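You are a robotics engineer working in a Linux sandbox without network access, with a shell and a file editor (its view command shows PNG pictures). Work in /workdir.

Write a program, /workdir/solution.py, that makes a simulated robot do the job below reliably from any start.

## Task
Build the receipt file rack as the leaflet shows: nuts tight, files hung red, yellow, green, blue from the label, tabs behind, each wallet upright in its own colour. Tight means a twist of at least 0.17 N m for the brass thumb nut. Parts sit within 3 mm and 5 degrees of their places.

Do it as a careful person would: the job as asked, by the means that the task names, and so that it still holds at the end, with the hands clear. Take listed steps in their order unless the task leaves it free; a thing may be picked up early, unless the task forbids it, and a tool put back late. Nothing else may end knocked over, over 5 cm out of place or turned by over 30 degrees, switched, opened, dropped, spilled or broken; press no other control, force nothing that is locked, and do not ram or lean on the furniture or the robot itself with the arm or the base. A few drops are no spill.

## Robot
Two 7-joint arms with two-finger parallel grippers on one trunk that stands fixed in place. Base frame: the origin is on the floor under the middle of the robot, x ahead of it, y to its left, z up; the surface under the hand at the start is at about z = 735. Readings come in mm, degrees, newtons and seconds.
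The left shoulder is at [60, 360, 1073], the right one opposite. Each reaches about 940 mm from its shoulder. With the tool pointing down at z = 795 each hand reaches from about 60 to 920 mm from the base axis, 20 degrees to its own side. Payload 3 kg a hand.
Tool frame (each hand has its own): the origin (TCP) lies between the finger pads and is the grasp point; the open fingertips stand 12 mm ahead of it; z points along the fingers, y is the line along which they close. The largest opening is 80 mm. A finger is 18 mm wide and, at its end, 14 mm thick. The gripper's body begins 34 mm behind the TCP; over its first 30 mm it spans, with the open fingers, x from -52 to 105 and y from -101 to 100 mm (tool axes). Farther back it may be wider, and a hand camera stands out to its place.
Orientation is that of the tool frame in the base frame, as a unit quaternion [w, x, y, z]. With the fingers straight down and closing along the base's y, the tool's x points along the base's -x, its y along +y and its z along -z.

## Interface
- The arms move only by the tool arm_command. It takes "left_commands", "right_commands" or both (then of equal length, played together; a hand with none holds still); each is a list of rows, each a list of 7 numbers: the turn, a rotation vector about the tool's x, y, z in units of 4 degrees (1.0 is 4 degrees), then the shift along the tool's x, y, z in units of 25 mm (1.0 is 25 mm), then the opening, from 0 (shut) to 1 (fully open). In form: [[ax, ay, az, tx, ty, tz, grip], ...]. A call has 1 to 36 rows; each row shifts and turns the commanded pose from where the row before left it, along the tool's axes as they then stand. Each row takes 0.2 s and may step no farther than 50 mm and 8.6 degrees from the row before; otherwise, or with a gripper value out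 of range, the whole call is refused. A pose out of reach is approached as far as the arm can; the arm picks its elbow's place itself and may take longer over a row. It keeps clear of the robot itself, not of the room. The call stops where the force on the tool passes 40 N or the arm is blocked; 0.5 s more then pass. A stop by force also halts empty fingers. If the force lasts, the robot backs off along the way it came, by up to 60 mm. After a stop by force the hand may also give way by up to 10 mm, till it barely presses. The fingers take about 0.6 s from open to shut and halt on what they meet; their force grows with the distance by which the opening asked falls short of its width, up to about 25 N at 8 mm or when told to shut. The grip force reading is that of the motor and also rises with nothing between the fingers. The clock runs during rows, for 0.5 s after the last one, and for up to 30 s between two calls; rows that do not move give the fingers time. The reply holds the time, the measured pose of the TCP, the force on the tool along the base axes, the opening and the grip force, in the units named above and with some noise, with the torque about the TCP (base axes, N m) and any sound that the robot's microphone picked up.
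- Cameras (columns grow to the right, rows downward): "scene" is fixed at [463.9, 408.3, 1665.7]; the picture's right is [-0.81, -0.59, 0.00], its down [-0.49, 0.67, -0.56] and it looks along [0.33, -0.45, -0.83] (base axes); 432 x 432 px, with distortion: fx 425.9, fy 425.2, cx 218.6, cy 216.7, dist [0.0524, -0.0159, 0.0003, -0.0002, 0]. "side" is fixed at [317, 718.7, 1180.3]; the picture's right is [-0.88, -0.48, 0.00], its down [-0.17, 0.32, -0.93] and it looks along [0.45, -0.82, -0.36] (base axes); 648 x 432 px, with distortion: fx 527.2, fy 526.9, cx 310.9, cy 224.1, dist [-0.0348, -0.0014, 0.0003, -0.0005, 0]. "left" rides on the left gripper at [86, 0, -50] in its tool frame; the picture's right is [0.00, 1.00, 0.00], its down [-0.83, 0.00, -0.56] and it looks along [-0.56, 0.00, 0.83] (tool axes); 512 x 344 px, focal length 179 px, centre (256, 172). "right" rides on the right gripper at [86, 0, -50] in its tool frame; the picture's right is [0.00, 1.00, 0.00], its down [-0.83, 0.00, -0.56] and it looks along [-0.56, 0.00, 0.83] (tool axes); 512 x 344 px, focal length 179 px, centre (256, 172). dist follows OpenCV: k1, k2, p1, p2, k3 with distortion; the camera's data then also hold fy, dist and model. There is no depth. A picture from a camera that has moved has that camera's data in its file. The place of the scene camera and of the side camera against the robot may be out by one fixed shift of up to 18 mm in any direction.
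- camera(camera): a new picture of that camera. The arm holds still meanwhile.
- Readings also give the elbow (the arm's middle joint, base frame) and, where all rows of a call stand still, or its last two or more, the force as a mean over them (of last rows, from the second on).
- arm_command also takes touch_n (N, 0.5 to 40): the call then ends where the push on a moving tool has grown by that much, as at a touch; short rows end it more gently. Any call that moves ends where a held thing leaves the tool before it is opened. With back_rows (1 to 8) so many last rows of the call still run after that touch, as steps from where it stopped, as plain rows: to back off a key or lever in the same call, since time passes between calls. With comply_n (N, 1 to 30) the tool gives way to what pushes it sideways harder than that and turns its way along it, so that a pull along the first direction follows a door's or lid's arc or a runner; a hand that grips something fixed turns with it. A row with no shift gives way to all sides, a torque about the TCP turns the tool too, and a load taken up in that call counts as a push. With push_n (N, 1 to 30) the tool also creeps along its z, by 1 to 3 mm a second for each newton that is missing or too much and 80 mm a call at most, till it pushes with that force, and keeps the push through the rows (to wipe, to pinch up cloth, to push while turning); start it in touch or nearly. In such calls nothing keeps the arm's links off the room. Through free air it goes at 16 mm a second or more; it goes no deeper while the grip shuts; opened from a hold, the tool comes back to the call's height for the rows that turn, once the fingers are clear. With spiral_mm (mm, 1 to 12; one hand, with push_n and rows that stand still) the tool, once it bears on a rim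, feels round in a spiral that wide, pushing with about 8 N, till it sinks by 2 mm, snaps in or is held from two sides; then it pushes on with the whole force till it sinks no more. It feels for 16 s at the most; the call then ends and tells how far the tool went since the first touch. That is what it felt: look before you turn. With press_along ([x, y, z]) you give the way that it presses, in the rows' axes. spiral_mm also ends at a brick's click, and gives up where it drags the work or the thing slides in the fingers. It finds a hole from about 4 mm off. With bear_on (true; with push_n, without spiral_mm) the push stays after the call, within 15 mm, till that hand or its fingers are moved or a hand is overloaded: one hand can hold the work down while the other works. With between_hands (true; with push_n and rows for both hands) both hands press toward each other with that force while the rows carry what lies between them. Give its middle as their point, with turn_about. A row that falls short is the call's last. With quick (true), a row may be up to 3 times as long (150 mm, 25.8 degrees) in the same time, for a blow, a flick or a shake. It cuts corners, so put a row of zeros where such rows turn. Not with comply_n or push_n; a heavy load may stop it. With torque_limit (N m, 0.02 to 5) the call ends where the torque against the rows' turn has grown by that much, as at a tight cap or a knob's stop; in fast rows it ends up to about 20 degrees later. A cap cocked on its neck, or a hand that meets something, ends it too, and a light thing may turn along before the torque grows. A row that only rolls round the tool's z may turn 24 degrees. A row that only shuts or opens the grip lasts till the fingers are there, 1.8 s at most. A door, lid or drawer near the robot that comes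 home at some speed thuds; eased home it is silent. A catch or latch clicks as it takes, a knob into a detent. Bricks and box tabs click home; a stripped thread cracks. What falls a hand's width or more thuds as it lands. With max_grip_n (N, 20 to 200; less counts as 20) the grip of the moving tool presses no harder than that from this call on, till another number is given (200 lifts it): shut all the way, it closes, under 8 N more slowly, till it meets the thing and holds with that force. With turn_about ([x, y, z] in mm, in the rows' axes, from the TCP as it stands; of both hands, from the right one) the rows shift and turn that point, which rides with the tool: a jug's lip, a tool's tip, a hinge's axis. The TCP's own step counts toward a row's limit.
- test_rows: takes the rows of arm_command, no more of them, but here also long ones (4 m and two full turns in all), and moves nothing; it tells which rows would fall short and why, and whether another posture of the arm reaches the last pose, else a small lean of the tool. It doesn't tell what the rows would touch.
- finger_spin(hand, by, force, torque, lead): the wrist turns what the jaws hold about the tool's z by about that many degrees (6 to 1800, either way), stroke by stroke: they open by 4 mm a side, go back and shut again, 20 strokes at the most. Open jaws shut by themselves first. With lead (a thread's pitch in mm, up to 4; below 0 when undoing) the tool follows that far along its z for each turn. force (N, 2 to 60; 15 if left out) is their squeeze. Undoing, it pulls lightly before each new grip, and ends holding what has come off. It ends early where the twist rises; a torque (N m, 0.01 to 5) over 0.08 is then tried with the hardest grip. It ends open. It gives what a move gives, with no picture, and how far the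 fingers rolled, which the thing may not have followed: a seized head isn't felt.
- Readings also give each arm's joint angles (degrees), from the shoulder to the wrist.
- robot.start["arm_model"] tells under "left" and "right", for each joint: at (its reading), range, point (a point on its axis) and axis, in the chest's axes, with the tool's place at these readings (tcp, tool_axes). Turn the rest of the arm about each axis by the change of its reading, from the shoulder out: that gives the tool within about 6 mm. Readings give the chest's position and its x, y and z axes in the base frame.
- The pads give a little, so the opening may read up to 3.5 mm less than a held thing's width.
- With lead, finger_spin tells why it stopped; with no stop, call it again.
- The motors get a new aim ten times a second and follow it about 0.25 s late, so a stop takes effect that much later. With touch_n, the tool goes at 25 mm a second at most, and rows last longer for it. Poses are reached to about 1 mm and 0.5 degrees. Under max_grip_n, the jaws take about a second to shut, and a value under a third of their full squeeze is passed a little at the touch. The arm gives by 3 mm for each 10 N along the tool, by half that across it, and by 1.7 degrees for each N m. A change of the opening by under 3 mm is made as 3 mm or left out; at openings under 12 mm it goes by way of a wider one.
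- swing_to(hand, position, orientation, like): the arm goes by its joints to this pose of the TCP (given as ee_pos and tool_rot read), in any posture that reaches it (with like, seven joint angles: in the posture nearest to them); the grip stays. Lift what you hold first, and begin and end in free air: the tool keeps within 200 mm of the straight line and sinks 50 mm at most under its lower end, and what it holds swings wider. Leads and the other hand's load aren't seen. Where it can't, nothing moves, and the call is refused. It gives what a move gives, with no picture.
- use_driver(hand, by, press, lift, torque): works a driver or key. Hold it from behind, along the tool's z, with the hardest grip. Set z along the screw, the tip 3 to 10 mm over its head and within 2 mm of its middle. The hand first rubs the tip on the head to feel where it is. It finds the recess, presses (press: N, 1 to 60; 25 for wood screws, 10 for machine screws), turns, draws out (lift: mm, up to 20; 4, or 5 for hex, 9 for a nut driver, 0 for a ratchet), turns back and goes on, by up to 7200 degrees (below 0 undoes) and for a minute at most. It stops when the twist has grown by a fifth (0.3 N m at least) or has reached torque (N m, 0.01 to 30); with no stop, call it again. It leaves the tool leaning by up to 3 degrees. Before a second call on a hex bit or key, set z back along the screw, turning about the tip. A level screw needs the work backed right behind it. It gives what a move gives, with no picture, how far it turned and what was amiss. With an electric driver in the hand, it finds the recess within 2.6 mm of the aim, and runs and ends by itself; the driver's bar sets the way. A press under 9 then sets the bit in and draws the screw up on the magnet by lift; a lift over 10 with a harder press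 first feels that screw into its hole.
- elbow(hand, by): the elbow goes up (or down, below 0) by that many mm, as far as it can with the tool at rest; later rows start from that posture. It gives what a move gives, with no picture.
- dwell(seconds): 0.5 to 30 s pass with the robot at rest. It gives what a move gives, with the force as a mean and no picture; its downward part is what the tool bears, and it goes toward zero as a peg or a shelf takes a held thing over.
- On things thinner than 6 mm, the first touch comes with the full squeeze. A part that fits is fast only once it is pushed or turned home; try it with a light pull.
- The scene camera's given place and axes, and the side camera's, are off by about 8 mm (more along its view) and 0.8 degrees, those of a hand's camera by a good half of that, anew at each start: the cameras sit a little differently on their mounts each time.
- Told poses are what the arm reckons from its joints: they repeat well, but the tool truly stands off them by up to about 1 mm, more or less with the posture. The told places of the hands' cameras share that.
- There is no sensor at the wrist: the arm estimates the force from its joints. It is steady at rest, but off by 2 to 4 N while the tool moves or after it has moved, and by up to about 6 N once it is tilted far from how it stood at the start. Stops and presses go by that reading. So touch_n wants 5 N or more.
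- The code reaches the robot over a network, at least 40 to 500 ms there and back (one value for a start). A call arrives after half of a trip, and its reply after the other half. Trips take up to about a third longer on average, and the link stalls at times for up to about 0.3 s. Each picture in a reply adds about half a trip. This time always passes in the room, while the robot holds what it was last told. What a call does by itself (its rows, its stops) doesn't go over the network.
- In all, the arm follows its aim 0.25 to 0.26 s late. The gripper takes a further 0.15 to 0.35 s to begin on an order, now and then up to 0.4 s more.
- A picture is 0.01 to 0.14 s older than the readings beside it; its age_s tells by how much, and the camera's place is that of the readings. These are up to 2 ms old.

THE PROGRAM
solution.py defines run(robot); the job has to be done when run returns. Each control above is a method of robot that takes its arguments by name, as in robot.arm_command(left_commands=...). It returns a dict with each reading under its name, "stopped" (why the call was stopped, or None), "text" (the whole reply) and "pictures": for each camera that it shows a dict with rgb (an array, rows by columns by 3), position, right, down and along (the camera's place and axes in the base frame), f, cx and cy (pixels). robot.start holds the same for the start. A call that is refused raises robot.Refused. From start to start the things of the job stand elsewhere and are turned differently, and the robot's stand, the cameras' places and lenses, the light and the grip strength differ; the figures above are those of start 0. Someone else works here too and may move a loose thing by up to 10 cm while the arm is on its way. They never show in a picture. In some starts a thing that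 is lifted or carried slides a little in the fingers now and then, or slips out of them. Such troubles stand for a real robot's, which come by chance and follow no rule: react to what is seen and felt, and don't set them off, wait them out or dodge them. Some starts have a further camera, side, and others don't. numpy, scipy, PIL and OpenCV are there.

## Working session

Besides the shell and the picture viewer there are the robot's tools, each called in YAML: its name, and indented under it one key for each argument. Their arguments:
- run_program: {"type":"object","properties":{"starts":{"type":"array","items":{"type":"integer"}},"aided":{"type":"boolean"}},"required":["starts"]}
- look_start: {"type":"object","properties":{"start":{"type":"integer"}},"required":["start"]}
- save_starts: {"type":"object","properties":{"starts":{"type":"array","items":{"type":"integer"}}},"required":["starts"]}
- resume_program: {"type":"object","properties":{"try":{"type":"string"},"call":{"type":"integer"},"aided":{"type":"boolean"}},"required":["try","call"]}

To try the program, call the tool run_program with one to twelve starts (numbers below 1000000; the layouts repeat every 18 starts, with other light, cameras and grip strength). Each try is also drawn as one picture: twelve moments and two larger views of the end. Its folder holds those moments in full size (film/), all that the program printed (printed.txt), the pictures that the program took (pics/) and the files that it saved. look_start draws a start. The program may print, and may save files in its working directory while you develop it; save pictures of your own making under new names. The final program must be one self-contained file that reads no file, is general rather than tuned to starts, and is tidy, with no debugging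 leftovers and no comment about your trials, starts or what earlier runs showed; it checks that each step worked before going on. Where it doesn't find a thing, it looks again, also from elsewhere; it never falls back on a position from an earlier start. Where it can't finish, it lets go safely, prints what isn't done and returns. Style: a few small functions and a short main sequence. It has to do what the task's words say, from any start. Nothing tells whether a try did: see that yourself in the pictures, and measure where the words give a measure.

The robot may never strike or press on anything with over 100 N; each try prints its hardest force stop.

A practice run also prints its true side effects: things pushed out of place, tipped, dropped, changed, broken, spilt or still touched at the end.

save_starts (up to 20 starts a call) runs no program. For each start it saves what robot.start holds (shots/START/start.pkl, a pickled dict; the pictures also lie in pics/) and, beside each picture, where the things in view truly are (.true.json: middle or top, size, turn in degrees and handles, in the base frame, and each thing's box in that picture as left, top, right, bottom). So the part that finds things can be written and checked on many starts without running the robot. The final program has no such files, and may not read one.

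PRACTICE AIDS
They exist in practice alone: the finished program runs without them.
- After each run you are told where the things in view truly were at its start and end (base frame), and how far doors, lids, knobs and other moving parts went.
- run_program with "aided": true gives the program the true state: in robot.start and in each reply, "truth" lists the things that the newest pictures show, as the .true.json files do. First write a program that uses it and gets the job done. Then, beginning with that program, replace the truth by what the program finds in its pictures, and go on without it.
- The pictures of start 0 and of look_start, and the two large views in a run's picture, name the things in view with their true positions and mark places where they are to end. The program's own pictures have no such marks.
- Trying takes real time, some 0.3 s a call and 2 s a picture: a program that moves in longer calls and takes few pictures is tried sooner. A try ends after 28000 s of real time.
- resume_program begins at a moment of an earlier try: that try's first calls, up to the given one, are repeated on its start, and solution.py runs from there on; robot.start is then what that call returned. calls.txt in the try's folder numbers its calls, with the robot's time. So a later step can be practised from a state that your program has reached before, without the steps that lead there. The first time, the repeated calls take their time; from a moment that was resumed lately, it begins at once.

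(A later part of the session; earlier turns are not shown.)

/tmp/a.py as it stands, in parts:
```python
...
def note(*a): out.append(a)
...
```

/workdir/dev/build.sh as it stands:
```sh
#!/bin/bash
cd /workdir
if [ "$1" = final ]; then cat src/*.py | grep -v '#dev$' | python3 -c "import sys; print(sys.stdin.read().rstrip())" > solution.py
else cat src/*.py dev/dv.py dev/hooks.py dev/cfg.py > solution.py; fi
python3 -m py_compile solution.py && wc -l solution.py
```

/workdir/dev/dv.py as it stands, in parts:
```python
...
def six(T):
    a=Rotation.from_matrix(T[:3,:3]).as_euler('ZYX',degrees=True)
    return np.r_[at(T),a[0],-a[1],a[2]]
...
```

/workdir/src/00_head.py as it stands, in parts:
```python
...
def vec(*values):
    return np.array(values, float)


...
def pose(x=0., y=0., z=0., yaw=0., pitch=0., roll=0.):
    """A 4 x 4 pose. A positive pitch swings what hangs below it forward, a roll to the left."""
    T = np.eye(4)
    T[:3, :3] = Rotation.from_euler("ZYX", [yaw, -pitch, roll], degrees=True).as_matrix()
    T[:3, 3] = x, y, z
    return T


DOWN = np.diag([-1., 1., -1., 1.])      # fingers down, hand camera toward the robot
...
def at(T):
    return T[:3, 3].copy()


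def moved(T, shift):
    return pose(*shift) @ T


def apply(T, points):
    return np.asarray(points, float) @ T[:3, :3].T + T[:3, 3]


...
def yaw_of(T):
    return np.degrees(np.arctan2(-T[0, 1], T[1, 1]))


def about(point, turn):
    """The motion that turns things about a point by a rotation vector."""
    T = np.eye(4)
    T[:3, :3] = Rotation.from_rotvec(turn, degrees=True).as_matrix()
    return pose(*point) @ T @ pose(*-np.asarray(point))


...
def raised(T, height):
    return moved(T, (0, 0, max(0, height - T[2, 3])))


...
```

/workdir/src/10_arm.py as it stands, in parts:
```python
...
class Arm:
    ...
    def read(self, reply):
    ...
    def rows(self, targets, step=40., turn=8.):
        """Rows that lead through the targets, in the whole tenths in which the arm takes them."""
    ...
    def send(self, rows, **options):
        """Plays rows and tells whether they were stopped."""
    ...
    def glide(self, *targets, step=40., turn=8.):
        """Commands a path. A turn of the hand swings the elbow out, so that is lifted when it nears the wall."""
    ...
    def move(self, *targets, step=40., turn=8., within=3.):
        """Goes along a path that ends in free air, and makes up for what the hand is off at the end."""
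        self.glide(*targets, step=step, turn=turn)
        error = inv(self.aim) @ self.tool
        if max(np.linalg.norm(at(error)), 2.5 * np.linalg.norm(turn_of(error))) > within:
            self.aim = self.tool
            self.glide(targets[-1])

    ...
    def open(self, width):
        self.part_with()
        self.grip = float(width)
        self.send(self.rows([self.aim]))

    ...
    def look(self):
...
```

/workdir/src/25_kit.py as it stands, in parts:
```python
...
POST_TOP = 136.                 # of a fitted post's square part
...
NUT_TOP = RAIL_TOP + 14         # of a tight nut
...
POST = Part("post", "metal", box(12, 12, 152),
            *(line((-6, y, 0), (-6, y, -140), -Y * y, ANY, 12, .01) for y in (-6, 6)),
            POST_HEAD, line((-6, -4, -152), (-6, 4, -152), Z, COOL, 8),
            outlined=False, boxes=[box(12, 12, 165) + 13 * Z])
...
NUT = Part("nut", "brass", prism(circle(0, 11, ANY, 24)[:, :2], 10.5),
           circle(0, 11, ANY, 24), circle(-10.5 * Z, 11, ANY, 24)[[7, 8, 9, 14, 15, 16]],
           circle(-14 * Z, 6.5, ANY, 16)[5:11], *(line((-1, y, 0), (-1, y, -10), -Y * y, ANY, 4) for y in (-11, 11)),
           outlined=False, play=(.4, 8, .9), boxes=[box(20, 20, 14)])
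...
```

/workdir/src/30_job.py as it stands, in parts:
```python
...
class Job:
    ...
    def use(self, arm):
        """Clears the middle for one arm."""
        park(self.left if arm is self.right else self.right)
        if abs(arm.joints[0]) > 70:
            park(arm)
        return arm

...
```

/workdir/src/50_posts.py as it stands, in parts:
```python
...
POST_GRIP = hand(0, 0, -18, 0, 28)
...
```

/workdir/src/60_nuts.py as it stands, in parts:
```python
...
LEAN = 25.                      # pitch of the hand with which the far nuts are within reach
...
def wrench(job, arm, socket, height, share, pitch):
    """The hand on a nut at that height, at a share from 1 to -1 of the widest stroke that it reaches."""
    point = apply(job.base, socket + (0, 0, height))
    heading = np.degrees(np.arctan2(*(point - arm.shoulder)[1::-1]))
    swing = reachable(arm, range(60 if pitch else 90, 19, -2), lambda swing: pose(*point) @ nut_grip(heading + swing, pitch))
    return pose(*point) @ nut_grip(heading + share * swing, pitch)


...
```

```bash
cd /workdir && cat > dev/cfg.py <<'E'
RESUME='062_start103/ck_14'; FIRST='-'; STOPLEN=200
def yaw(job,arm,socket):
    arm.look(); p=apply(job.base,socket)
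    return [(t['centre'],t['yaw'],t['tilt']) for t in arm.robot.last.get('truth') or [] if ('nut' in t['name'] or 'post' in t['name']) and np.hypot(*(vec(*t['centre'])-p)[:2])<15]
def tz(arm): return round(float(arm.torque@arm.tool[:3,2]),2)
def experiment(job):
    job.part=NUT; socket=NEAR_LEFT; arm=job.left; arm.grip=32.
    job.use(arm).move(raised(arm.aim, 980), wrench(job, arm, socket, NUT_TOP + 50, 0, LEAN))
    arm.move(wrench(job, arm, socket, NUT_TOP, 0, LEAN))
    start=wrench(job, arm, socket, NUT_TOP, .5, 0)
    arm.move(start,within=1.5); note('yaw',yaw(job,arm,socket))
    for k in range(6):
        arm.glide(start); arm.open(0); r=[tz(arm)]
        arm.glide(about(at(start), -(10+5*k) * Z) @ start); r.append(tz(arm))
        for s in (.5,3): arm.read(arm.robot.dwell(seconds=s)); r.append(tz(arm))
        w=arm.width; arm.open(32); r.append(tz(arm)); note('decay',10+5*k,r,w)
    note('yaw',yaw(job,arm,socket))
    for lim in (.15,.2,.25,.3):
        for grip in (32,0,0):
            arm.glide(start); arm.open(grip)
            arm.send(arm.rows([about(at(start), -40 * Z) @ start],turn=4),torque_limit=lim)
            t=tz(arm); arm.open(32); note('LIMIT',lim,grip,yaw_of(arm.tool)-yaw_of(start),t-tz(arm))
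    note('yaw',yaw(job,arm,socket))
    arm.glide(start)
    for by in (90,90):
        r=arm.robot.finger_spin(hand='left',by=by,force=60,torque=.25,lead=1); arm.read(r); arm.aim=arm.tool
        note([l for l in r['text'].split('\n') if not l.startswith(('left_','right_','chest'))],six(arm.tool@DOWN)); note('yaw',yaw(job,arm,socket))
E
dev/build.sh dev
```

```text
1939 solution.py
```

resume_program:
  try: "062_start103"
  call: 684
  aided: true

```text
start 103: the program ran to its end; ended at 1568 s after 103 calls; force stops 0; side effects: none; picture: runs/064_start103/film.png
truly, at the start (base frame, mm): granite weight middle [615.0, -300.0, 759.0], turned -134.0 degrees; square post middle [720.0, -218.0, 826.0], turned -90.0 degrees; square post middle [775.0, -218.0, 826.0], turned -90.0 degrees; square post middle [830.0, -218.0, 826.0], turned -90.0 degrees; square post middle [885.0, -218.0, 826.0], turned -90.0 degrees; file rail middle [610.0, -36.0, 755.0], turned -90.0 degrees; file rail middle [657.0, -36.0, 755.0], turned -90.0 degrees; red receipt file middle [795.0, 237.0, 817.0], turned 0.0 degrees; red paper wallet middle [810.0, -333.0, 812.0], turned 0.0 degrees; yellow receipt file middle [795.0, 369.0, 817.0], turned 0.0 degrees; yellow paper wallet middle [810.0, -437.0, 812.0], turned 0.0 degrees; green receipt file middle [795.0, 171.0, 817.0], turned 0.0 degrees; green paper wallet middle [810.0, -281.0, 812.0], turned 0.0 degrees; blue receipt file middle [795.0, 303.0, 817.0], turned 0.0 degrees; blue paper wallet middle [810.0, -385.0, 812.0], turned 0.0 degrees; brass thumb nut middle [630.0, 329.0, 751.0], turned -90.0 degrees
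truly, at the end (base frame, mm): granite weight middle [802.0, -39.0, 765.0], turned -90.0 degrees; square post middle [854.0, 67.0, 832.0], turned -92.0 degrees; square post middle [690.0, 67.0, 832.0], turned -93.0 degrees; square post middle [690.0, -145.0, 832.0], turned -93.0 degrees; square post middle [854.0, -145.0, 832.0], turned -92.0 degrees; file rail middle [771.0, -144.0, 905.0], turned -179.0 degrees; file rail middle [773.0, 67.0, 905.0], turned 1.0 degrees; red receipt file middle [795.0, 237.0, 817.0], turned 0.0 degrees; red paper wallet middle [810.0, -333.0, 812.0], turned 0.0 degrees; yellow receipt file middle [795.0, 369.0, 817.0], turned 0.0 degrees; yellow paper wallet middle [810.0, -437.0, 812.0], turned 0.0 degrees; green receipt file middle [795.0, 171.0, 817.0], turned 0.0 degrees; green paper wallet middle [810.0, -281.0, 812.0], turned 0.0 degrees; blue receipt file middle [795.0, 303.0, 817.0], turned 0.0 degrees; blue paper wallet middle [810.0, -385.0, 812.0], turned 0.0 degrees; brass thumb nut middle [690.0, -145.0, 915.0], turned -36.0 degrees
```

```bash
cd /workdir; grep -v "torque_limit=.*w [0-9.]* $" runs/064_start103/log.txt | cut -c1-330
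```

```text
[686] swing right [ 0.1  -0.16  0.28] 0.43 [0.3, -19.9, 1.1, 144.6, 0.1, 55.3, 1.0]
[691] yaw [([690.0, 67.0, 832.0], -92.0, 0)]
[697] decay 10 [-0.02, -0.19, -0.15, -0.14, -0.09] 21.6
[703] decay 15 [-0.15, -0.15, -0.14, -0.14, -0.07] 21.6
[709] decay 20 [-0.23, 0.02, 0.05, 0.03, 0.02] 21.6
[715] decay 25 [0.1, -0.05, -0.05, -0.07, -0.1] 21.3
[721] decay 30 [0.1, -0.09, -0.07, -0.05, 0.0] 21.1
[727] decay 35 [-0.03, -0.16, -0.1, -0.09, 0.03] 21.1
[729] yaw [([690.0, 67.0, 832.0], -92.0, 0)]
[733] LIMIT 0.15 32 -39.86 0.0
[736]   l 11 torque_limit=0.15 at [690.6   67.2  923.79] err [ 0.75  0.1  -0.81] [ 0.2  0.2 39.2] f [-1.   1.8 -1.1] t [ 0.07 -0.12 -0.12] w 21.3 row 2 (left hand): the torque grew by the amount asked; the commanded pose is now the measured one
[737] LIMIT 0.15 0 -0.71 0.01
[740]   l 10 torque_limit=0.15 at [690.    67.3  924.99] err [0.12 0.14 0.4 ] [ 0.2  0.2 37.8] f [-1.5  1.4 -0.4] t [ 0.13 -0.1  -0.05] w 21.3 row 2 (left hand): the torque grew by the amount asked; the commanded pose is now the measured one
[741] LIMIT 0.15 0 -2.22 -0.05
[744]   l 10 torque_limit=0.2 at [690.1   67.7  924.99] err [0.26 0.56 0.4 ] [ 0.2  0.2 37. ] f [-1.9  0.6 -0.2] t [ 0.17 -0.18 -0.11] w 32.2 row 3 (left hand): the torque grew by the amount asked; the commanded pose is now the measured one
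[745] LIMIT 0.2 32 -3.14 0.01
[748]   l 10 torque_limit=0.2 at [689.9   67.6  924.59] err [ 0.04  0.49 -0.  ] [-0.1  0.2 38. ] f [-1.5  0.9 -0.4] t [ 0.08 -0.24  0.12] w 21.3 row 2 (left hand): the torque grew by the amount asked; the commanded pose is now the measured one
[749] LIMIT 0.2 0 -1.99 -0.02
[753] LIMIT 0.2 0 -40.08 -0.09
[757] LIMIT 0.25 32 -39.75 -0.01
[760]   l 11 torque_limit=0.25 at [689.6   66.8  924.29] err [-0.33 -0.34 -0.3 ] [ 0.1 -0.1 21.1] f [-0.9  1.7 -0.8] t [-0.01  0.03 -0.03] w 21.7 row 7 (left hand): the torque grew by the amount asked; the commanded pose is now the measured one
[761] LIMIT 0.25 0 -18.79 0.06
[764]   l 10 torque_limit=0.25 at [689.7   67.2  924.39] err [-0.16  0.07 -0.2 ] [ 0.1  0.1 36.7] f [-1.9  1.4 -0.9] t [ 0.08 -0.07  0.06] w 21.1 row 3 (left hand): the torque grew by the amount asked; the commanded pose is now the measured one
[765] LIMIT 0.25 0 -3.25 0.01
[768]   l 11 torque_limit=0.3 at [689.6   67.   924.29] err [-0.32 -0.16 -0.3 ] [ 0.1  0.1 22.4] f [-0.6  1.4 -1. ] t [0.1  0.19 0.09] w 32.2 row 6 (left hand): the torque grew by the amount asked; the commanded pose is now the measured one
[769] LIMIT 0.3 32 -17.53 -0.01
[773] LIMIT 0.3 0 -40.2 -0.07
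[776]   l 10 torque_limit=0.3 at [690.1   67.4  924.39] err [ 0.22  0.26 -0.2 ] [0.1 0.1 0.3] f [-0.2  0.9 -2. ] t [0.02 0.06 0.05] w 21.4 row 10 (left hand): the torque grew by the amount asked; the commanded pose is now the measured one
[777] LIMIT 0.3 0 -39.75 0.0
[779] yaw [([690.0, 67.0, 832.0], -93.0, 0)]
[781] ['time_s: 1554.2', 'fingers rolled: 90.0', 'strokes: 2'] [690.2   67.4  924.79 -69.64  -0.     0.  ]
[783] yaw [([690.0, 67.0, 832.0], -92.0, 0)]
[784] ['time_s: 1565.4', 'fingers rolled: 90.0', 'strokes: 2'] [ 689.5    67.3   924.59 -159.85   -0.      0.  ]
[786] yaw [([690.0, 67.0, 832.0], -93.0, 0)]
[787] == checkpoint end call 787 t 1568.2
```

```bash
cd /workdir && cat > dev/cfg.py <<'E'
LAST=1
def experiment(job):
    job.part=POST; arm=job.right; T=job.kit @ pose(-80, -182, POST_TOP - 6); arm.grip=40.
    job.use(arm).move(raised(arm.aim, 950), raised(moved(T @ POST_GRIP, (-35, 0, 0)), 950))
    arm.move(moved(T @ POST_GRIP, (-35, 0, 20)), moved(T @ POST_GRIP,(0,0,14)), within=1.2)
    arm.open(0); note('w',arm.width,'grasp',arm.robot.last['right_grasp_force']); F=[]
    z0=arm.tool[2,3]
    for k in range(9):
        arm.send(arm.rows([moved(arm.aim,(0,0,-2))],step=1)); F.append((arm.force[2],arm.tool[2,3]-z0))
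    f=arm.force[2]; arm.open(30); note('SLIP',np.array(F).T,f-arm.force[2])
E
dev/build.sh dev
```

```text
1922 solution.py
```

run_program:
  starts: [100,101,103,104,106,108,110,111]

```text
start 100: the program ran to its end; ended at 98 s after 63 calls; force stops 0; side effects: none; picture: runs/065_start100/film.png
truly, at the start (base frame, mm): granite weight middle [644.0, -322.0, 759.0], turned 55.0 degrees; square post middle [720.0, -168.0, 826.0], turned -90.0 degrees; square post middle [775.0, -168.0, 826.0], turned -90.0 degrees; square post middle [830.0, -168.0, 826.0], turned -90.0 degrees; square post middle [885.0, -168.0, 826.0], turned -90.0 degrees; file rail middle [610.0, 14.0, 755.0], turned -90.0 degrees; file rail middle [657.0, 14.0, 755.0], turned -90.0 degrees; red receipt file middle [795.0, 287.0, 817.0], turned 0.0 degrees; red paper wallet middle [810.0, -283.0, 812.0], turned 0.0 degrees; yellow receipt file middle [795.0, 419.0, 817.0], turned 0.0 degrees; yellow paper wallet middle [810.0, -387.0, 812.0], turned 0.0 degrees; green receipt file middle [795.0, 221.0, 817.0], turned 0.0 degrees; green paper wallet middle [810.0, -231.0, 812.0], turned 0.0 degrees; blue receipt file middle [795.0, 353.0, 817.0], turned 0.0 degrees; blue paper wallet middle [810.0, -335.0, 812.0], turned 0.0 degrees; brass thumb nut middle [630.0, 379.0, 751.0], turned -90.0 degrees
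truly, at the end (base frame, mm): granite weight middle [644.0, -322.0, 759.0], turned 55.0 degrees; square post middle [720.0, -168.0, 826.0], turned -90.0 degrees; square post middle [775.0, -168.0, 826.0], turned -90.0 degrees; square post middle [830.0, -168.0, 826.0], turned -90.0 degrees; square post middle [885.0, -168.0, 826.0], turned -90.0 degrees; file rail middle [610.0, 14.0, 755.0], turned -90.0 degrees; file rail middle [657.0, 14.0, 755.0], turned -90.0 degrees; red receipt file middle [795.0, 287.0, 817.0], turned 0.0 degrees; red paper wallet middle [810.0, -283.0, 812.0], turned 0.0 degrees; yellow receipt file middle [795.0, 419.0, 817.0], turned 0.0 degrees; yellow paper wallet middle [810.0, -387.0, 812.0], turned 0.0 degrees; green receipt file middle [795.0, 221.0, 817.0], turned 0.0 degrees; green paper wallet middle [810.0, -231.0, 812.0], turned 0.0 degrees; blue receipt file middle [795.0, 353.0, 817.0], turned 0.0 degrees; blue paper wallet middle [810.0, -335.0, 812.0], turned 0.0 degrees; brass thumb nut middle [630.0, 379.0, 751.0], turned -90.0 degrees

start 101: the program ran to its end; ended at 83 s after 63 calls; force stops 0; side effects: none; picture: runs/065_start101/film.png
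truly, at the start (base frame, mm): granite weight middle [638.0, -258.0, 759.0], turned -114.0 degrees; square post middle [720.0, -168.0, 826.0], turned -90.0 degrees; square post middle [775.0, -168.0, 826.0], turned -90.0 degrees; square post middle [830.0, -168.0, 826.0], turned -90.0 degrees; square post middle [885.0, -168.0, 826.0], turned -90.0 degrees; file rail middle [610.0, 14.0, 755.0], turned -90.0 degrees; file rail middle [657.0, 14.0, 755.0], turned -90.0 degrees; red receipt file middle [795.0, 287.0, 817.0], turned 0.0 degrees; red paper wallet middle [810.0, -283.0, 812.0], turned 0.0 degrees; yellow receipt file middle [795.0, 419.0, 817.0], turned 0.0 degrees; yellow paper wallet middle [810.0, -387.0, 812.0], turned 0.0 degrees; green receipt file middle [795.0, 221.0, 817.0], turned 0.0 degrees; green paper wallet middle [810.0, -231.0, 812.0], turned 0.0 degrees; blue receipt file middle [795.0, 353.0, 817.0], turned 0.0 degrees; blue paper wallet middle [810.0, -335.0, 812.0], turned 0.0 degrees; brass thumb nut middle [630.0, 379.0, 751.0], turned -90.0 degrees
truly, at the end (base frame, mm): granite weight middle [638.0, -258.0, 759.0], turned -114.0 degrees; square post middle [720.0, -168.0, 826.0], turned -90.0 degrees; square post middle [775.0, -168.0, 826.0], turned -90.0 degrees; square post middle [830.0, -168.0, 826.0], turned -90.0 degrees; square post middle [885.0, -168.0, 826.0], turned -90.0 degrees; file rail middle [610.0, 14.0, 755.0], turned -90.0 degrees; file rail middle [657.0, 14.0, 755.0], turned -90.0 degrees; red receipt file middle [795.0, 287.0, 817.0], turned 0.0 degrees; red paper wallet middle [810.0, -283.0, 812.0], turned 0.0 degrees; yellow receipt file middle [795.0, 419.0, 817.0], turned 0.0 degrees; yellow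 paper wallet middle [810.0, -387.0, 812.0], turned 0.0 degrees; green receipt file middle [795.0, 221.0, 817.0], turned 0.0 degrees; green paper wallet middle [810.0, -231.0, 812.0], turned 0.0 degrees; blue receipt file middle [795.0, 353.0, 817.0], turned 0.0 degrees; blue paper wallet middle [810.0, -335.0, 812.0], turned 0.0 degrees; brass thumb nut middle [630.0, 379.0, 751.0], turned -90.0 degrees

start 103: the program ran to its end; ended at 80 s after 61 calls; force stops 0; side effects: none; picture: runs/065_start103/film.png
truly, at the start (base frame, mm): granite weight middle [615.0, -300.0, 759.0], turned -134.0 degrees; square post middle [720.0, -218.0, 826.0], turned -90.0 degrees; square post middle [775.0, -218.0, 826.0], turned -90.0 degrees; square post middle [830.0, -218.0, 826.0], turned -90.0 degrees; square post middle [885.0, -218.0, 826.0], turned -90.0 degrees; file rail middle [610.0, -36.0, 755.0], turned -90.0 degrees; file rail middle [657.0, -36.0, 755.0], turned -90.0 degrees; red receipt file middle [795.0, 237.0, 817.0], turned 0.0 degrees; red paper wallet middle [810.0, -333.0, 812.0], turned 0.0 degrees; yellow receipt file middle [795.0, 369.0, 817.0], turned 0.0 degrees; yellow paper wallet middle [810.0, -437.0, 812.0], turned 0.0 degrees; green receipt file middle [795.0, 171.0, 817.0], turned 0.0 degrees; green paper wallet middle [810.0, -281.0, 812.0], turned 0.0 degrees; blue receipt file middle [795.0, 303.0, 817.0], turned 0.0 degrees; blue paper wallet middle [810.0, -385.0, 812.0], turned 0.0 degrees; brass thumb nut middle [630.0, 329.0, 751.0], turned -90.0 degrees
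truly, at the end (base frame, mm): granite weight middle [615.0, -300.0, 759.0], turned -134.0 degrees; square post middle [720.0, -217.0, 826.0], turned -90.0 degrees; square post middle [775.0, -218.0, 826.0], turned -90.0 degrees; square post middle [830.0, -218.0, 826.0], turned -90.0 degrees; square post middle [885.0, -218.0, 826.0], turned -90.0 degrees; file rail middle [610.0, -36.0, 755.0], turned -90.0 degrees; file rail middle [657.0, -36.0, 755.0], turned -90.0 degrees; red receipt file middle [795.0, 237.0, 817.0], turned 0.0 degrees; red paper wallet middle [810.0, -333.0, 812.0], turned 0.0 degrees; yellow receipt file middle [795.0, 369.0, 817.0], turned 0.0 degrees; yellow paper wallet middle [810.0, -437.0, 812.0], turned 0.0 degrees; green receipt file middle [795.0, 171.0, 817.0], turned 0.0 degrees; green paper wallet middle [810.0, -281.0, 812.0], turned 0.0 degrees; blue receipt file middle [795.0, 303.0, 817.0], turned 0.0 degrees; blue paper wallet middle [810.0, -385.0, 812.0], turned 0.0 degrees; brass thumb nut middle [630.0, 329.0, 751.0], turned -90.0 degrees

start 104: the program ran to its end; ended at 70 s after 63 calls; force stops 0; side effects: none; picture: runs/065_start104/film.png
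truly, at the start (base frame, mm): granite weight middle [673.0, -292.0, 759.0], turned 99.0 degrees; square post middle [720.0, -168.0, 826.0], turned -90.0 degrees; square post middle [775.0, -168.0, 826.0], turned -90.0 degrees; square post middle [830.0, -168.0, 826.0], turned -90.0 degrees; square post middle [885.0, -168.0, 826.0], turned -90.0 degrees; file rail middle [610.0, 14.0, 755.0], turned -90.0 degrees; file rail middle [657.0, 14.0, 755.0], turned -90.0 degrees; red receipt file middle [795.0, 287.0, 817.0], turned 0.0 degrees; red paper wallet middle [810.0, -283.0, 812.0], turned 0.0 degrees; yellow receipt file middle [795.0, 419.0, 817.0], turned 0.0 degrees; yellow paper wallet middle [810.0, -387.0, 812.0], turned 0.0 degrees; green receipt file middle [795.0, 221.0, 817.0], turned 0.0 degrees; green paper wallet middle [810.0, -231.0, 812.0], turned 0.0 degrees; blue receipt file middle [795.0, 353.0, 817.0], turned 0.0 degrees; blue paper wallet middle [810.0, -335.0, 812.0], turned 0.0 degrees; brass thumb nut middle [630.0, 379.0, 751.0], turned -90.0 degrees
truly, at the end (base frame, mm): granite weight middle [673.0, -292.0, 759.0], turned 99.0 degrees; square post middle [720.0, -168.0, 826.0], turned -90.0 degrees; square post middle [775.0, -168.0, 826.0], turned -90.0 degrees; square post middle [830.0, -168.0, 826.0], turned -90.0 degrees; square post middle [885.0, -168.0, 826.0], turned -90.0 degrees; file rail middle [610.0, 14.0, 755.0], turned -90.0 degrees; file rail middle [657.0, 14.0, 755.0], turned -90.0 degrees; red receipt file middle [795.0, 287.0, 817.0], turned 0.0 degrees; red paper wallet middle [810.0, -283.0, 812.0], turned 0.0 degrees; yellow receipt file middle [795.0, 419.0, 817.0], turned 0.0 degrees; yellow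 paper wallet middle [810.0, -387.0, 812.0], turned 0.0 degrees; green receipt file middle [795.0, 221.0, 817.0], turned 0.0 degrees; green paper wallet middle [810.0, -231.0, 812.0], turned 0.0 degrees; blue receipt file middle [795.0, 353.0, 817.0], turned 0.0 degrees; blue paper wallet middle [810.0, -335.0, 812.0], turned 0.0 degrees; brass thumb nut middle [630.0, 379.0, 751.0], turned -90.0 degrees

start 106: the program ran to its end; ended at 68 s after 60 calls; force stops 0; side effects: none; picture: runs/065_start106/film.png
truly, at the start (base frame, mm): granite weight middle [613.0, -387.0, 759.0], turned -24.0 degrees; square post middle [720.0, -218.0, 826.0], turned -90.0 degrees; square post middle [775.0, -218.0, 826.0], turned -90.0 degrees; square post middle [830.0, -218.0, 826.0], turned -90.0 degrees; square post middle [885.0, -218.0, 826.0], turned -90.0 degrees; file rail middle [610.0, -36.0, 755.0], turned -90.0 degrees; file rail middle [657.0, -36.0, 755.0], turned -90.0 degrees; red receipt file middle [795.0, 237.0, 817.0], turned 0.0 degrees; red paper wallet middle [810.0, -333.0, 812.0], turned 0.0 degrees; yellow receipt file middle [795.0, 369.0, 817.0], turned 0.0 degrees; yellow paper wallet middle [810.0, -437.0, 812.0], turned 0.0 degrees; green receipt file middle [795.0, 171.0, 817.0], turned 0.0 degrees; green paper wallet middle [810.0, -281.0, 812.0], turned 0.0 degrees; blue receipt file middle [795.0, 303.0, 817.0], turned 0.0 degrees; blue paper wallet middle [810.0, -385.0, 812.0], turned 0.0 degrees; brass thumb nut middle [630.0, 329.0, 751.0], turned -90.0 degrees
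truly, at the end (base frame, mm): granite weight middle [613.0, -387.0, 759.0], turned -24.0 degrees; square post middle [720.0, -218.0, 826.0], turned -89.0 degrees; square post middle [775.0, -218.0, 826.0], turned -90.0 degrees; square post middle [830.0, -218.0, 826.0], turned -90.0 degrees; square post middle [885.0, -218.0, 826.0], turned -90.0 degrees; file rail middle [610.0, -36.0, 755.0], turned -90.0 degrees; file rail middle [657.0, -36.0, 755.0], turned -90.0 degrees; red receipt file middle [795.0, 237.0, 817.0], turned 0.0 degrees; red paper wallet middle [810.0, -333.0, 812.0], turned 0.0 degrees; yellow receipt file middle [795.0, 369.0, 817.0], turned 0.0 degrees; yellow paper wallet middle [810.0, -437.0, 812.0], turned 0.0 degrees; green receipt file middle [795.0, 171.0, 817.0], turned 0.0 degrees; green paper wallet middle [810.0, -281.0, 812.0], turned 0.0 degrees; blue receipt file middle [795.0, 303.0, 817.0], turned 0.0 degrees; blue paper wallet middle [810.0, -385.0, 812.0], turned 0.0 degrees; brass thumb nut middle [630.0, 329.0, 751.0], turned -90.0 degrees

start 108: the program ran to its end; ended at 75 s after 60 calls; force stops 0; side effects: none; picture: runs/065_start108/film.png
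truly, at the start (base frame, mm): granite weight middle [614.0, -413.0, 759.0], turned -114.0 degrees; square post middle [720.0, -268.0, 826.0], turned -90.0 degrees; square post middle [775.0, -268.0, 826.0], turned -90.0 degrees; square post middle [830.0, -268.0, 826.0], turned -90.0 degrees; square post middle [885.0, -268.0, 826.0], turned -90.0 degrees; file rail middle [610.0, -86.0, 755.0], turned -90.0 degrees; file rail middle [657.0, -86.0, 755.0], turned -90.0 degrees; red receipt file middle [795.0, 187.0, 817.0], turned 0.0 degrees; red paper wallet middle [810.0, -383.0, 812.0], turned 0.0 degrees; yellow receipt file middle [795.0, 319.0, 817.0], turned 0.0 degrees; yellow paper wallet middle [810.0, -487.0, 812.0], turned 0.0 degrees; green receipt file middle [795.0, 121.0, 817.0], turned 0.0 degrees; green paper wallet middle [810.0, -331.0, 812.0], turned 0.0 degrees; blue receipt file middle [795.0, 253.0, 817.0], turned 0.0 degrees; blue paper wallet middle [810.0, -435.0, 812.0], turned 0.0 degrees; brass thumb nut middle [630.0, 279.0, 751.0], turned -90.0 degrees
truly, at the end (base frame, mm): granite weight middle [614.0, -413.0, 759.0], turned -114.0 degrees; square post middle [720.0, -267.0, 826.0], turned -90.0 degrees; square post middle [775.0, -268.0, 826.0], turned -90.0 degrees; square post middle [830.0, -268.0, 826.0], turned -90.0 degrees; square post middle [885.0, -268.0, 826.0], turned -90.0 degrees; file rail middle [610.0, -86.0, 755.0], turned -90.0 degrees; file rail middle [657.0, -86.0, 755.0], turned -90.0 degrees; red receipt file middle [795.0, 187.0, 817.0], turned 0.0 degrees; red paper wallet middle [810.0, -383.0, 812.0], turned 0.0 degrees; yellow receipt file middle [795.0, 319.0, 817.0], turned 0.0 degrees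; yellow paper wallet middle [810.0, -487.0, 812.0], turned 0.0 degrees; green receipt file middle [795.0, 121.0, 817.0], turned 0.0 degrees; green paper wallet middle [810.0, -331.0, 812.0], turned 0.0 degrees; blue receipt file middle [795.0, 253.0, 817.0], turned 0.0 degrees; blue paper wallet middle [810.0, -435.0, 812.0], turned 0.0 degrees; brass thumb nut middle [630.0, 279.0, 751.0], turned -90.0 degrees

start 110: the program ran to its end; ended at 74 s after 60 calls; force stops 0; side effects: none; picture: runs/065_start110/film.png
truly, at the start (base frame, mm): granite weight middle [663.0, -397.0, 759.0], turned -99.0 degrees; square post middle [720.0, -268.0, 826.0], turned -90.0 degrees; square post middle [775.0, -268.0, 826.0], turned -90.0 degrees; square post middle [830.0, -268.0, 826.0], turned -90.0 degrees; square post middle [885.0, -268.0, 826.0], turned -90.0 degrees; file rail middle [610.0, -86.0, 755.0], turned -90.0 degrees; file rail middle [657.0, -86.0, 755.0], turned -90.0 degrees; red receipt file middle [795.0, 187.0, 817.0], turned 0.0 degrees; red paper wallet middle [810.0, -383.0, 812.0], turned 0.0 degrees; yellow receipt file middle [795.0, 319.0, 817.0], turned 0.0 degrees; yellow paper wallet middle [810.0, -487.0, 812.0], turned 0.0 degrees; green receipt file middle [795.0, 121.0, 817.0], turned 0.0 degrees; green paper wallet middle [810.0, -331.0, 812.0], turned 0.0 degrees; blue receipt file middle [795.0, 253.0, 817.0], turned 0.0 degrees; blue paper wallet middle [810.0, -435.0, 812.0], turned 0.0 degrees; brass thumb nut middle [639.0, 283.0, 751.0], turned -100.0 degrees
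truly, at the end (base frame, mm): granite weight middle [663.0, -397.0, 759.0], turned -99.0 degrees; square post middle [720.0, -268.0, 826.0], turned -90.0 degrees; square post middle [775.0, -268.0, 826.0], turned -90.0 degrees; square post middle [830.0, -268.0, 826.0], turned -90.0 degrees; square post middle [885.0, -268.0, 826.0], turned -90.0 degrees; file rail middle [610.0, -86.0, 755.0], turned -90.0 degrees; file rail middle [657.0, -86.0, 755.0], turned -90.0 degrees; red receipt file middle [795.0, 187.0, 817.0], turned 0.0 degrees; red paper wallet middle [810.0, -383.0, 812.0], turned 0.0 degrees; yellow receipt file middle [795.0, 319.0, 817.0], turned 0.0 degrees; yellow paper wallet middle [810.0, -487.0, 812.0], turned 0.0 degrees; green receipt file middle [795.0, 121.0, 817.0], turned 0.0 degrees; green paper wallet middle [810.0, -331.0, 812.0], turned 0.0 degrees; blue receipt file middle [795.0, 253.0, 817.0], turned 0.0 degrees; blue paper wallet middle [810.0, -435.0, 812.0], turned 0.0 degrees; brass thumb nut middle [639.0, 283.0, 751.0], turned -100.0 degrees

start 111: the program ran to its end; ended at 80 s after 63 calls; force stops 0; side effects: none; picture: runs/065_start111/film.png
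truly, at the start (base frame, mm): granite weight middle [672.0, -371.0, 759.0], turned -108.0 degrees; square post middle [720.0, -168.0, 826.0], turned -90.0 degrees; square post middle [775.0, -168.0, 826.0], turned -90.0 degrees; square post middle [830.0, -168.0, 826.0], turned -90.0 degrees; square post middle [885.0, -168.0, 826.0], turned -90.0 degrees; file rail middle [610.0, 14.0, 755.0], turned -90.0 degrees; file rail middle [657.0, 14.0, 755.0], turned -90.0 degrees; red receipt file middle [795.0, 287.0, 817.0], turned 0.0 degrees; red paper wallet middle [810.0, -283.0, 812.0], turned 0.0 degrees; yellow receipt file middle [795.0, 419.0, 817.0], turned 0.0 degrees; yellow paper wallet middle [810.0, -387.0, 812.0], turned 0.0 degrees; green receipt file middle [795.0, 221.0, 817.0], turned 0.0 degrees; green paper wallet middle [810.0, -231.0, 812.0], turned 0.0 degrees; blue receipt file middle [795.0, 353.0, 817.0], turned 0.0 degrees; blue paper wallet middle [810.0, -335.0, 812.0], turned 0.0 degrees; brass thumb nut middle [630.0, 379.0, 751.0], turned -90.0 degrees
truly, at the end (base frame, mm): granite weight middle [672.0, -371.0, 759.0], turned -108.0 degrees; square post middle [720.0, -168.0, 826.0], turned -90.0 degrees; square post middle [775.0, -168.0, 826.0], turned -90.0 degrees; square post middle [830.0, -168.0, 826.0], turned -90.0 degrees; square post middle [885.0, -168.0, 826.0], turned -90.0 degrees; file rail middle [610.0, 14.0, 755.0], turned -90.0 degrees; file rail middle [657.0, 14.0, 755.0], turned -90.0 degrees; red receipt file middle [795.0, 287.0, 817.0], turned 0.0 degrees; red paper wallet middle [810.0, -283.0, 812.0], turned 0.0 degrees; yellow receipt file middle [795.0, 419.0, 817.0], turned 0.0 degrees; yellow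 paper wallet middle [810.0, -387.0, 812.0], turned 0.0 degrees; green receipt file middle [795.0, 221.0, 817.0], turned 0.0 degrees; green paper wallet middle [810.0, -231.0, 812.0], turned 0.0 degrees; blue receipt file middle [795.0, 353.0, 817.0], turned 0.0 degrees; blue paper wallet middle [810.0, -335.0, 812.0], turned 0.0 degrees; brass thumb nut middle [630.0, 379.0, 751.0], turned -90.0 degrees
```

```bash
cd /workdir; for d in runs/065*; do echo $d; grep -A1 "grasp\|SLIP" $d/log.txt | grep -v "^--\|checkpoint"| cut -c1-200; done
```

```text
runs/065_start100
[52] w 11.5 grasp 43.2
[62] SLIP [[ 1.3  4.6  8.2 12.1 16.3 20.  21.8 24.9 29.3]
 [ 0.  -0.1 -0.1 -0.1 -0.1 -0.1 -0.1 -0.2 -0.6]] 29.6
runs/065_start101
[52] w 11.6 grasp 41.2
[62] SLIP [[ 4.4  7.2  9.2 14.3 17.4 20.5 21.8 25.2 28.4]
 [-0.1 -0.1 -0.1 -0.1 -0.1 -0.1 -0.1 -0.3 -0.3]] 28.6
runs/065_start103
[50] w 11.8 grasp 22.0
[60] SLIP [[ 3.9  7.2 10.5 14.3 17.7 20.2 21.5 19.  21.4]
 [ 0.  -0.1 -0.1  0.1  0.  -0.3 -1.4 -4.6 -5.5]] 20.6
runs/065_start104
[52] w 11.6 grasp 44.0
[62] SLIP [[ 3.8  7.4 10.5 15.3 17.7 20.8 23.6 26.6 29.8]
 [ 0.  -0.1 -0.4 -0.4 -0.2 -0.3 -0.3 -0.3 -0.4]] 29.4
runs/065_start106
[49] w 11.8 grasp 24.2
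[59] SLIP [[ 2.7  6.5  9.8 12.5 15.9 18.7 20.9 21.2 21.2]
 [ 0.   0.  -0.1 -0.1 -0.2  0.  -1.7 -3.2 -4.8]] 22.9
runs/065_start108
[49] w 11.6 grasp 23.3
[59] SLIP [[ 5.3  8.7 10.3 13.6 17.3 20.3 21.7 23.3 12.7]
 [ 0.  -0.1 -0.1 -0.3 -0.4 -0.3 -0.6 -2.9 -4.8]] 11.1
runs/065_start110
[49] w 11.6 grasp 27.9
[59] SLIP [[ 2.2  5.5  8.8 11.8 15.3 18.8 22.2 25.2 25.7]
 [-0.1 -0.1 -0.1 -0.1 -0.1 -0.1 -0.2 -0.6 -2.5]] 25.9
runs/065_start111
[52] w 11.6 grasp 27.7
[62] SLIP [[ 4.4  8.  11.4 14.6 17.9 21.9 24.6 26.5 26.1]
 [ 0.   0.  -0.1 -0.4 -0.3 -0.4 -0.4 -0.5 -2.8]] 24.7
```

```bash
cd /workdir; echo LAST=None > dev/cfg.py; wc -l src/*; cat src/00_head.py src/10_arm.py
```

```text
  103 src/00_head.py
  142 src/10_arm.py
  266 src/20_vision.py
   66 src/25_kit.py
  278 src/30_job.py
   77 src/40_weight.py
   74 src/50_posts.py
   47 src/55_rails.py
  168 src/60_nuts.py
  105 src/70_files.py
   53 src/80_wallets.py
  339 src/85_strays.py
   67 src/90_main.py
 1785 total
"""Builds the receipt file rack: weight, posts, rails, nuts, files, wallets.

Lengths are in mm and angles in degrees. Every part is found by fitting its edges to pictures of
the hand cameras, which are calibrated on the rack's base at the start.
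"""
from functools import lru_cache

import cv2
import numpy as np
from scipy.spatial.transform import Rotation

X, Y, Z = np.eye(3)


class Trouble(Exception):
    """A step did not work."""


# ---------------------------------------------------------------- poses

def vec(*values):
    return np.array(values, float)


def unit(v):
    return v / np.maximum(np.linalg.norm(v, axis=-1, keepdims=True), 1e-9)


def pose(x=0., y=0., z=0., yaw=0., pitch=0., roll=0.):
    """A 4 x 4 pose. A positive pitch swings what hangs below it forward, a roll to the left."""
    T = np.eye(4)
    T[:3, :3] = Rotation.from_euler("ZYX", [yaw, -pitch, roll], degrees=True).as_matrix()
    T[:3, 3] = x, y, z
    return T


DOWN = np.diag([-1., 1., -1., 1.])      # fingers down, hand camera toward the robot
inv = np.linalg.inv


def at(T):
    return T[:3, 3].copy()


def moved(T, shift):
    return pose(*shift) @ T


def apply(T, points):
    return np.asarray(points, float) @ T[:3, :3].T + T[:3, 3]


def turn_of(T):
    return Rotation.from_matrix(T[:3, :3]).as_rotvec(degrees=True)


def angle(A, B):
    return np.linalg.norm(turn_of(inv(A) @ B))


def tilt_of(T):
    return np.degrees(np.arccos(np.clip(T[2, 2], -1, 1)))


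def yaw_of(T):
    return np.degrees(np.arctan2(-T[0, 1], T[1, 1]))


def about(point, turn):
    """The motion that turns things about a point by a rotation vector."""
    T = np.eye(4)
    T[:3, :3] = Rotation.from_rotvec(turn, degrees=True).as_matrix()
    return pose(*point) @ T @ pose(*-np.asarray(point))


def numbers(T):
    """The six numbers from which pose builds T."""
    return np.r_[at(T), Rotation.from_matrix(T[:3, :3]).as_euler("ZYX", degrees=True) * (1, -1, 1)]


def hand(*place):
    return pose(*place) @ DOWN


def blend(A, B, share):
    """A tool pose on the way from A to B, on which the hand never turns its back to the robot."""
    if angle(A, B) < 45:
        return pose(*share * (at(B) - at(A))) @ about(at(A), share * turn_of(B @ inv(A))) @ A
    return hand(*(1 - share) * numbers(A @ DOWN) + share * numbers(B @ DOWN))


def raised(T, height):
    return moved(T, (0, 0, max(0, height - T[2, 3])))


def distance(A, B):
    return np.linalg.norm(at(A) - at(B))


def shifted_to(T, x, y):
    return moved(T, (x - T[0, 3], y - T[1, 3], 0))


# ---------------------------------------------------------------- arms

STRETCH = 719.          # shoulder to wrist, with the elbow straight


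class Arm:
    """One arm with its gripper and hand camera."""

    def __init__(self, job, robot, name):
        self.job, self.robot, self.name, self.side = job, robot, name, 1 if name == "left" else -1
        self.shoulder = vec(*robot.start["chest position"]) + robot.start["arm_model"][name]["point"][0]
        self.mount, self.bias, self.white = np.zeros(6), np.zeros(3), np.ones(3)
        self.read(robot.start)
        self.aim, self.grip, self.holding = self.tool, min(self.width, 80.), False

    def read(self, reply):
        w, x, y, z = reply[self.name + "_tool_rot"]
        self.tool = pose(*reply[self.name + "_ee_pos"] - self.bias)
        self.tool[:3, :3] = Rotation.from_quat([x, y, z, w]).as_matrix()
        self.width = reply[self.name + "_gripper_width"]
        self.force = vec(*reply[self.name + "_wrist_force"])
        self.torque = vec(*reply[self.name + "_ft_torque"])
        self.joints, self.elbow = reply[self.name + "_joint angles"], reply[self.name + "_elbow"]

    def slack(self, T):
        """By how much the wrist stays within the arm's stretch at this tool pose."""
        wrist = at(T) - 207 * T[:3, 2] - self.shoulder
        along = wrist @ T[:3, 2]
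        return STRETCH - np.hypot(along, np.sqrt(wrist @ wrist - along ** 2) - 88)

    def rows(self, targets, step=40., turn=8.):
        """Rows that lead through the targets, in the whole tenths in which the arm takes them."""
        rows = []
        for target in targets:
            start = self.aim
            sweep = angle(start, target)
            if sweep >= 45:
                sweep = np.abs(numbers(target @ DOWN) - numbers(start @ DOWN))[3:].sum()
            count = np.ceil(max(1, distance(start, target) / step, sweep / turn))
            for share in np.arange(1, count + 1) / count:
                change = inv(self.aim) @ blend(start, target, share)
                spin, shift = turn_of(change).round(1), at(change).round(1)
                rows.append([*(spin / 4).tolist(), *(shift / 25).tolist(), self.grip / 80])
                self.aim = self.aim @ pose(*shift) @ about((0, 0, 0), spin)
        return rows

    def follows(self, *targets):
        """Asks the robot whether the arm can go along a path."""
        aim, rows = self.aim, self.rows(targets, 300, 30)
        self.aim = aim
        text = self.robot.test_rows(**{self.name + "_commands": rows[:36]})["text"]
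        note("test", len(rows), text[:300])  #dev
        return "short by" not in text

    def send(self, rows, **options):
        """Plays rows and tells whether they were stopped."""
        for first in range(0, len(rows), 36):
            reply = self.robot.arm_command(**{self.name + "_commands": rows[first:first + 36]}, **options)
            self.read(reply)
            short = "short by" in reply["text"]
            if reply["stopped"] or short:
                self.aim = self.tool
            if self.holding and self.width < self.holding / 3:
                self.part_with()
                note("LOST", self.job.part.name, six(self.job.loose), self.width, "after", self.robot.last["time_s"] - self.since, at(self.tool) - self.whence)  #dev
                raise Trouble(f"the {self.job.part.name} slipped out of the fingers")
            if short:
                raise Trouble(f"the {self.name} arm cannot reach that far")
            if reply["stopped"]:
                return True
        return False

    def glide(self, *targets, step=40., turn=8.):
        """Commands a path. A turn of the hand swings the elbow out, so that is lifted when it nears the wall."""
        rows = self.rows(targets, step, turn)
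        while rows:
            swings = np.cumsum([10 * np.linalg.norm(row[:3]) for row in rows])
            count = max(1, np.sum(swings < self.job.elbow_room(self)))
            if self.send(rows[:count]):
                raise Trouble(f"the {self.name} hand met something on its way")
            if self.job.elbow_room(self) < 40:
                self.read(self.robot.elbow(hand=self.name, by=150))
                note("elbow", self.elbow, self.joints, at(self.tool), self.robot.last["text"][-200:])  #dev
            rows = rows[count:]

    def move(self, *targets, step=40., turn=8., within=3.):
        """Goes along a path that ends in free air, and makes up for what the hand is off at the end."""
        self.glide(*targets, step=step, turn=turn)
        error = inv(self.aim) @ self.tool
        if max(np.linalg.norm(at(error)), 2.5 * np.linalg.norm(turn_of(error))) > within:
            self.aim = self.tool
            self.glide(targets[-1])

    def swing(self, target, like=(0, -20, 0, 145, 0, 55, 0)):
        """Goes to a pose by the joints, and leaves them in a given posture."""
        x, y, z, w = Rotation.from_matrix(target[:3, :3]).as_quat().tolist()
        self.read(self.robot.swing_to(hand=self.name, position=(at(target) + self.bias).tolist(),
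                                      orientation=[w, x, y, z], like=list(like)))
        self.aim = self.tool
        note("swing", self.name, at(self.tool) - at(target), angle(self.tool, target), self.joints)  #dev

    def feel(self, target, force=5., step=3.):
        """Moves slowly and tells whether the hand touched something."""
        start = self.aim
        touched = self.send(self.rows([target], step), touch_n=force)
        if touched:
            way = at(target) - at(start)
            self.aim = blend(start, target, (at(self.tool) - at(start)) @ way / (way @ way))
        return touched

    def press(self, target, force, way=-Z, step=4., **options):
        """Moves while it pushes one way with a force."""
        along = (way @ self.aim[:3, :3]).tolist()
        self.send(self.rows(4 * [target], step), push_n=force, press_along=along, **options)
        self.aim = moved(self.aim, way * ((at(self.tool) - at(self.aim)) @ way))

    def part_with(self):
        """Notes where the held part leaves the fingers."""
        if self.holding:
            self.job.loose, self.holding = self.tool @ self.load, False

    def open(self, width):
        self.part_with()
        self.grip = float(width)
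        self.send(self.rows([self.aim]))

    def shut(self, thickness, grip):
        """Takes hold of a part of about that thickness, with the hand at grip in the part's frame."""
        self.open(0)
        if not max(thickness - 4, .3) < self.width < thickness + 2.5:
            raise Trouble(f"the grip closed to {self.width} mm on a part of {thickness:.0f} mm")
        self.holding, self.load = self.width, inv(grip)
        self.since, self.whence = self.robot.last["time_s"], at(self.tool)  #dev

    def look(self):
        self.send(self.rows([self.aim]))
        picture = self.robot.camera(camera=self.name)["pictures"][self.name]
        picture["position"] = picture["position"] - self.bias
        self.view = View(picture, self.mount, self.white, self.tool, self.width)
        return self.view
```

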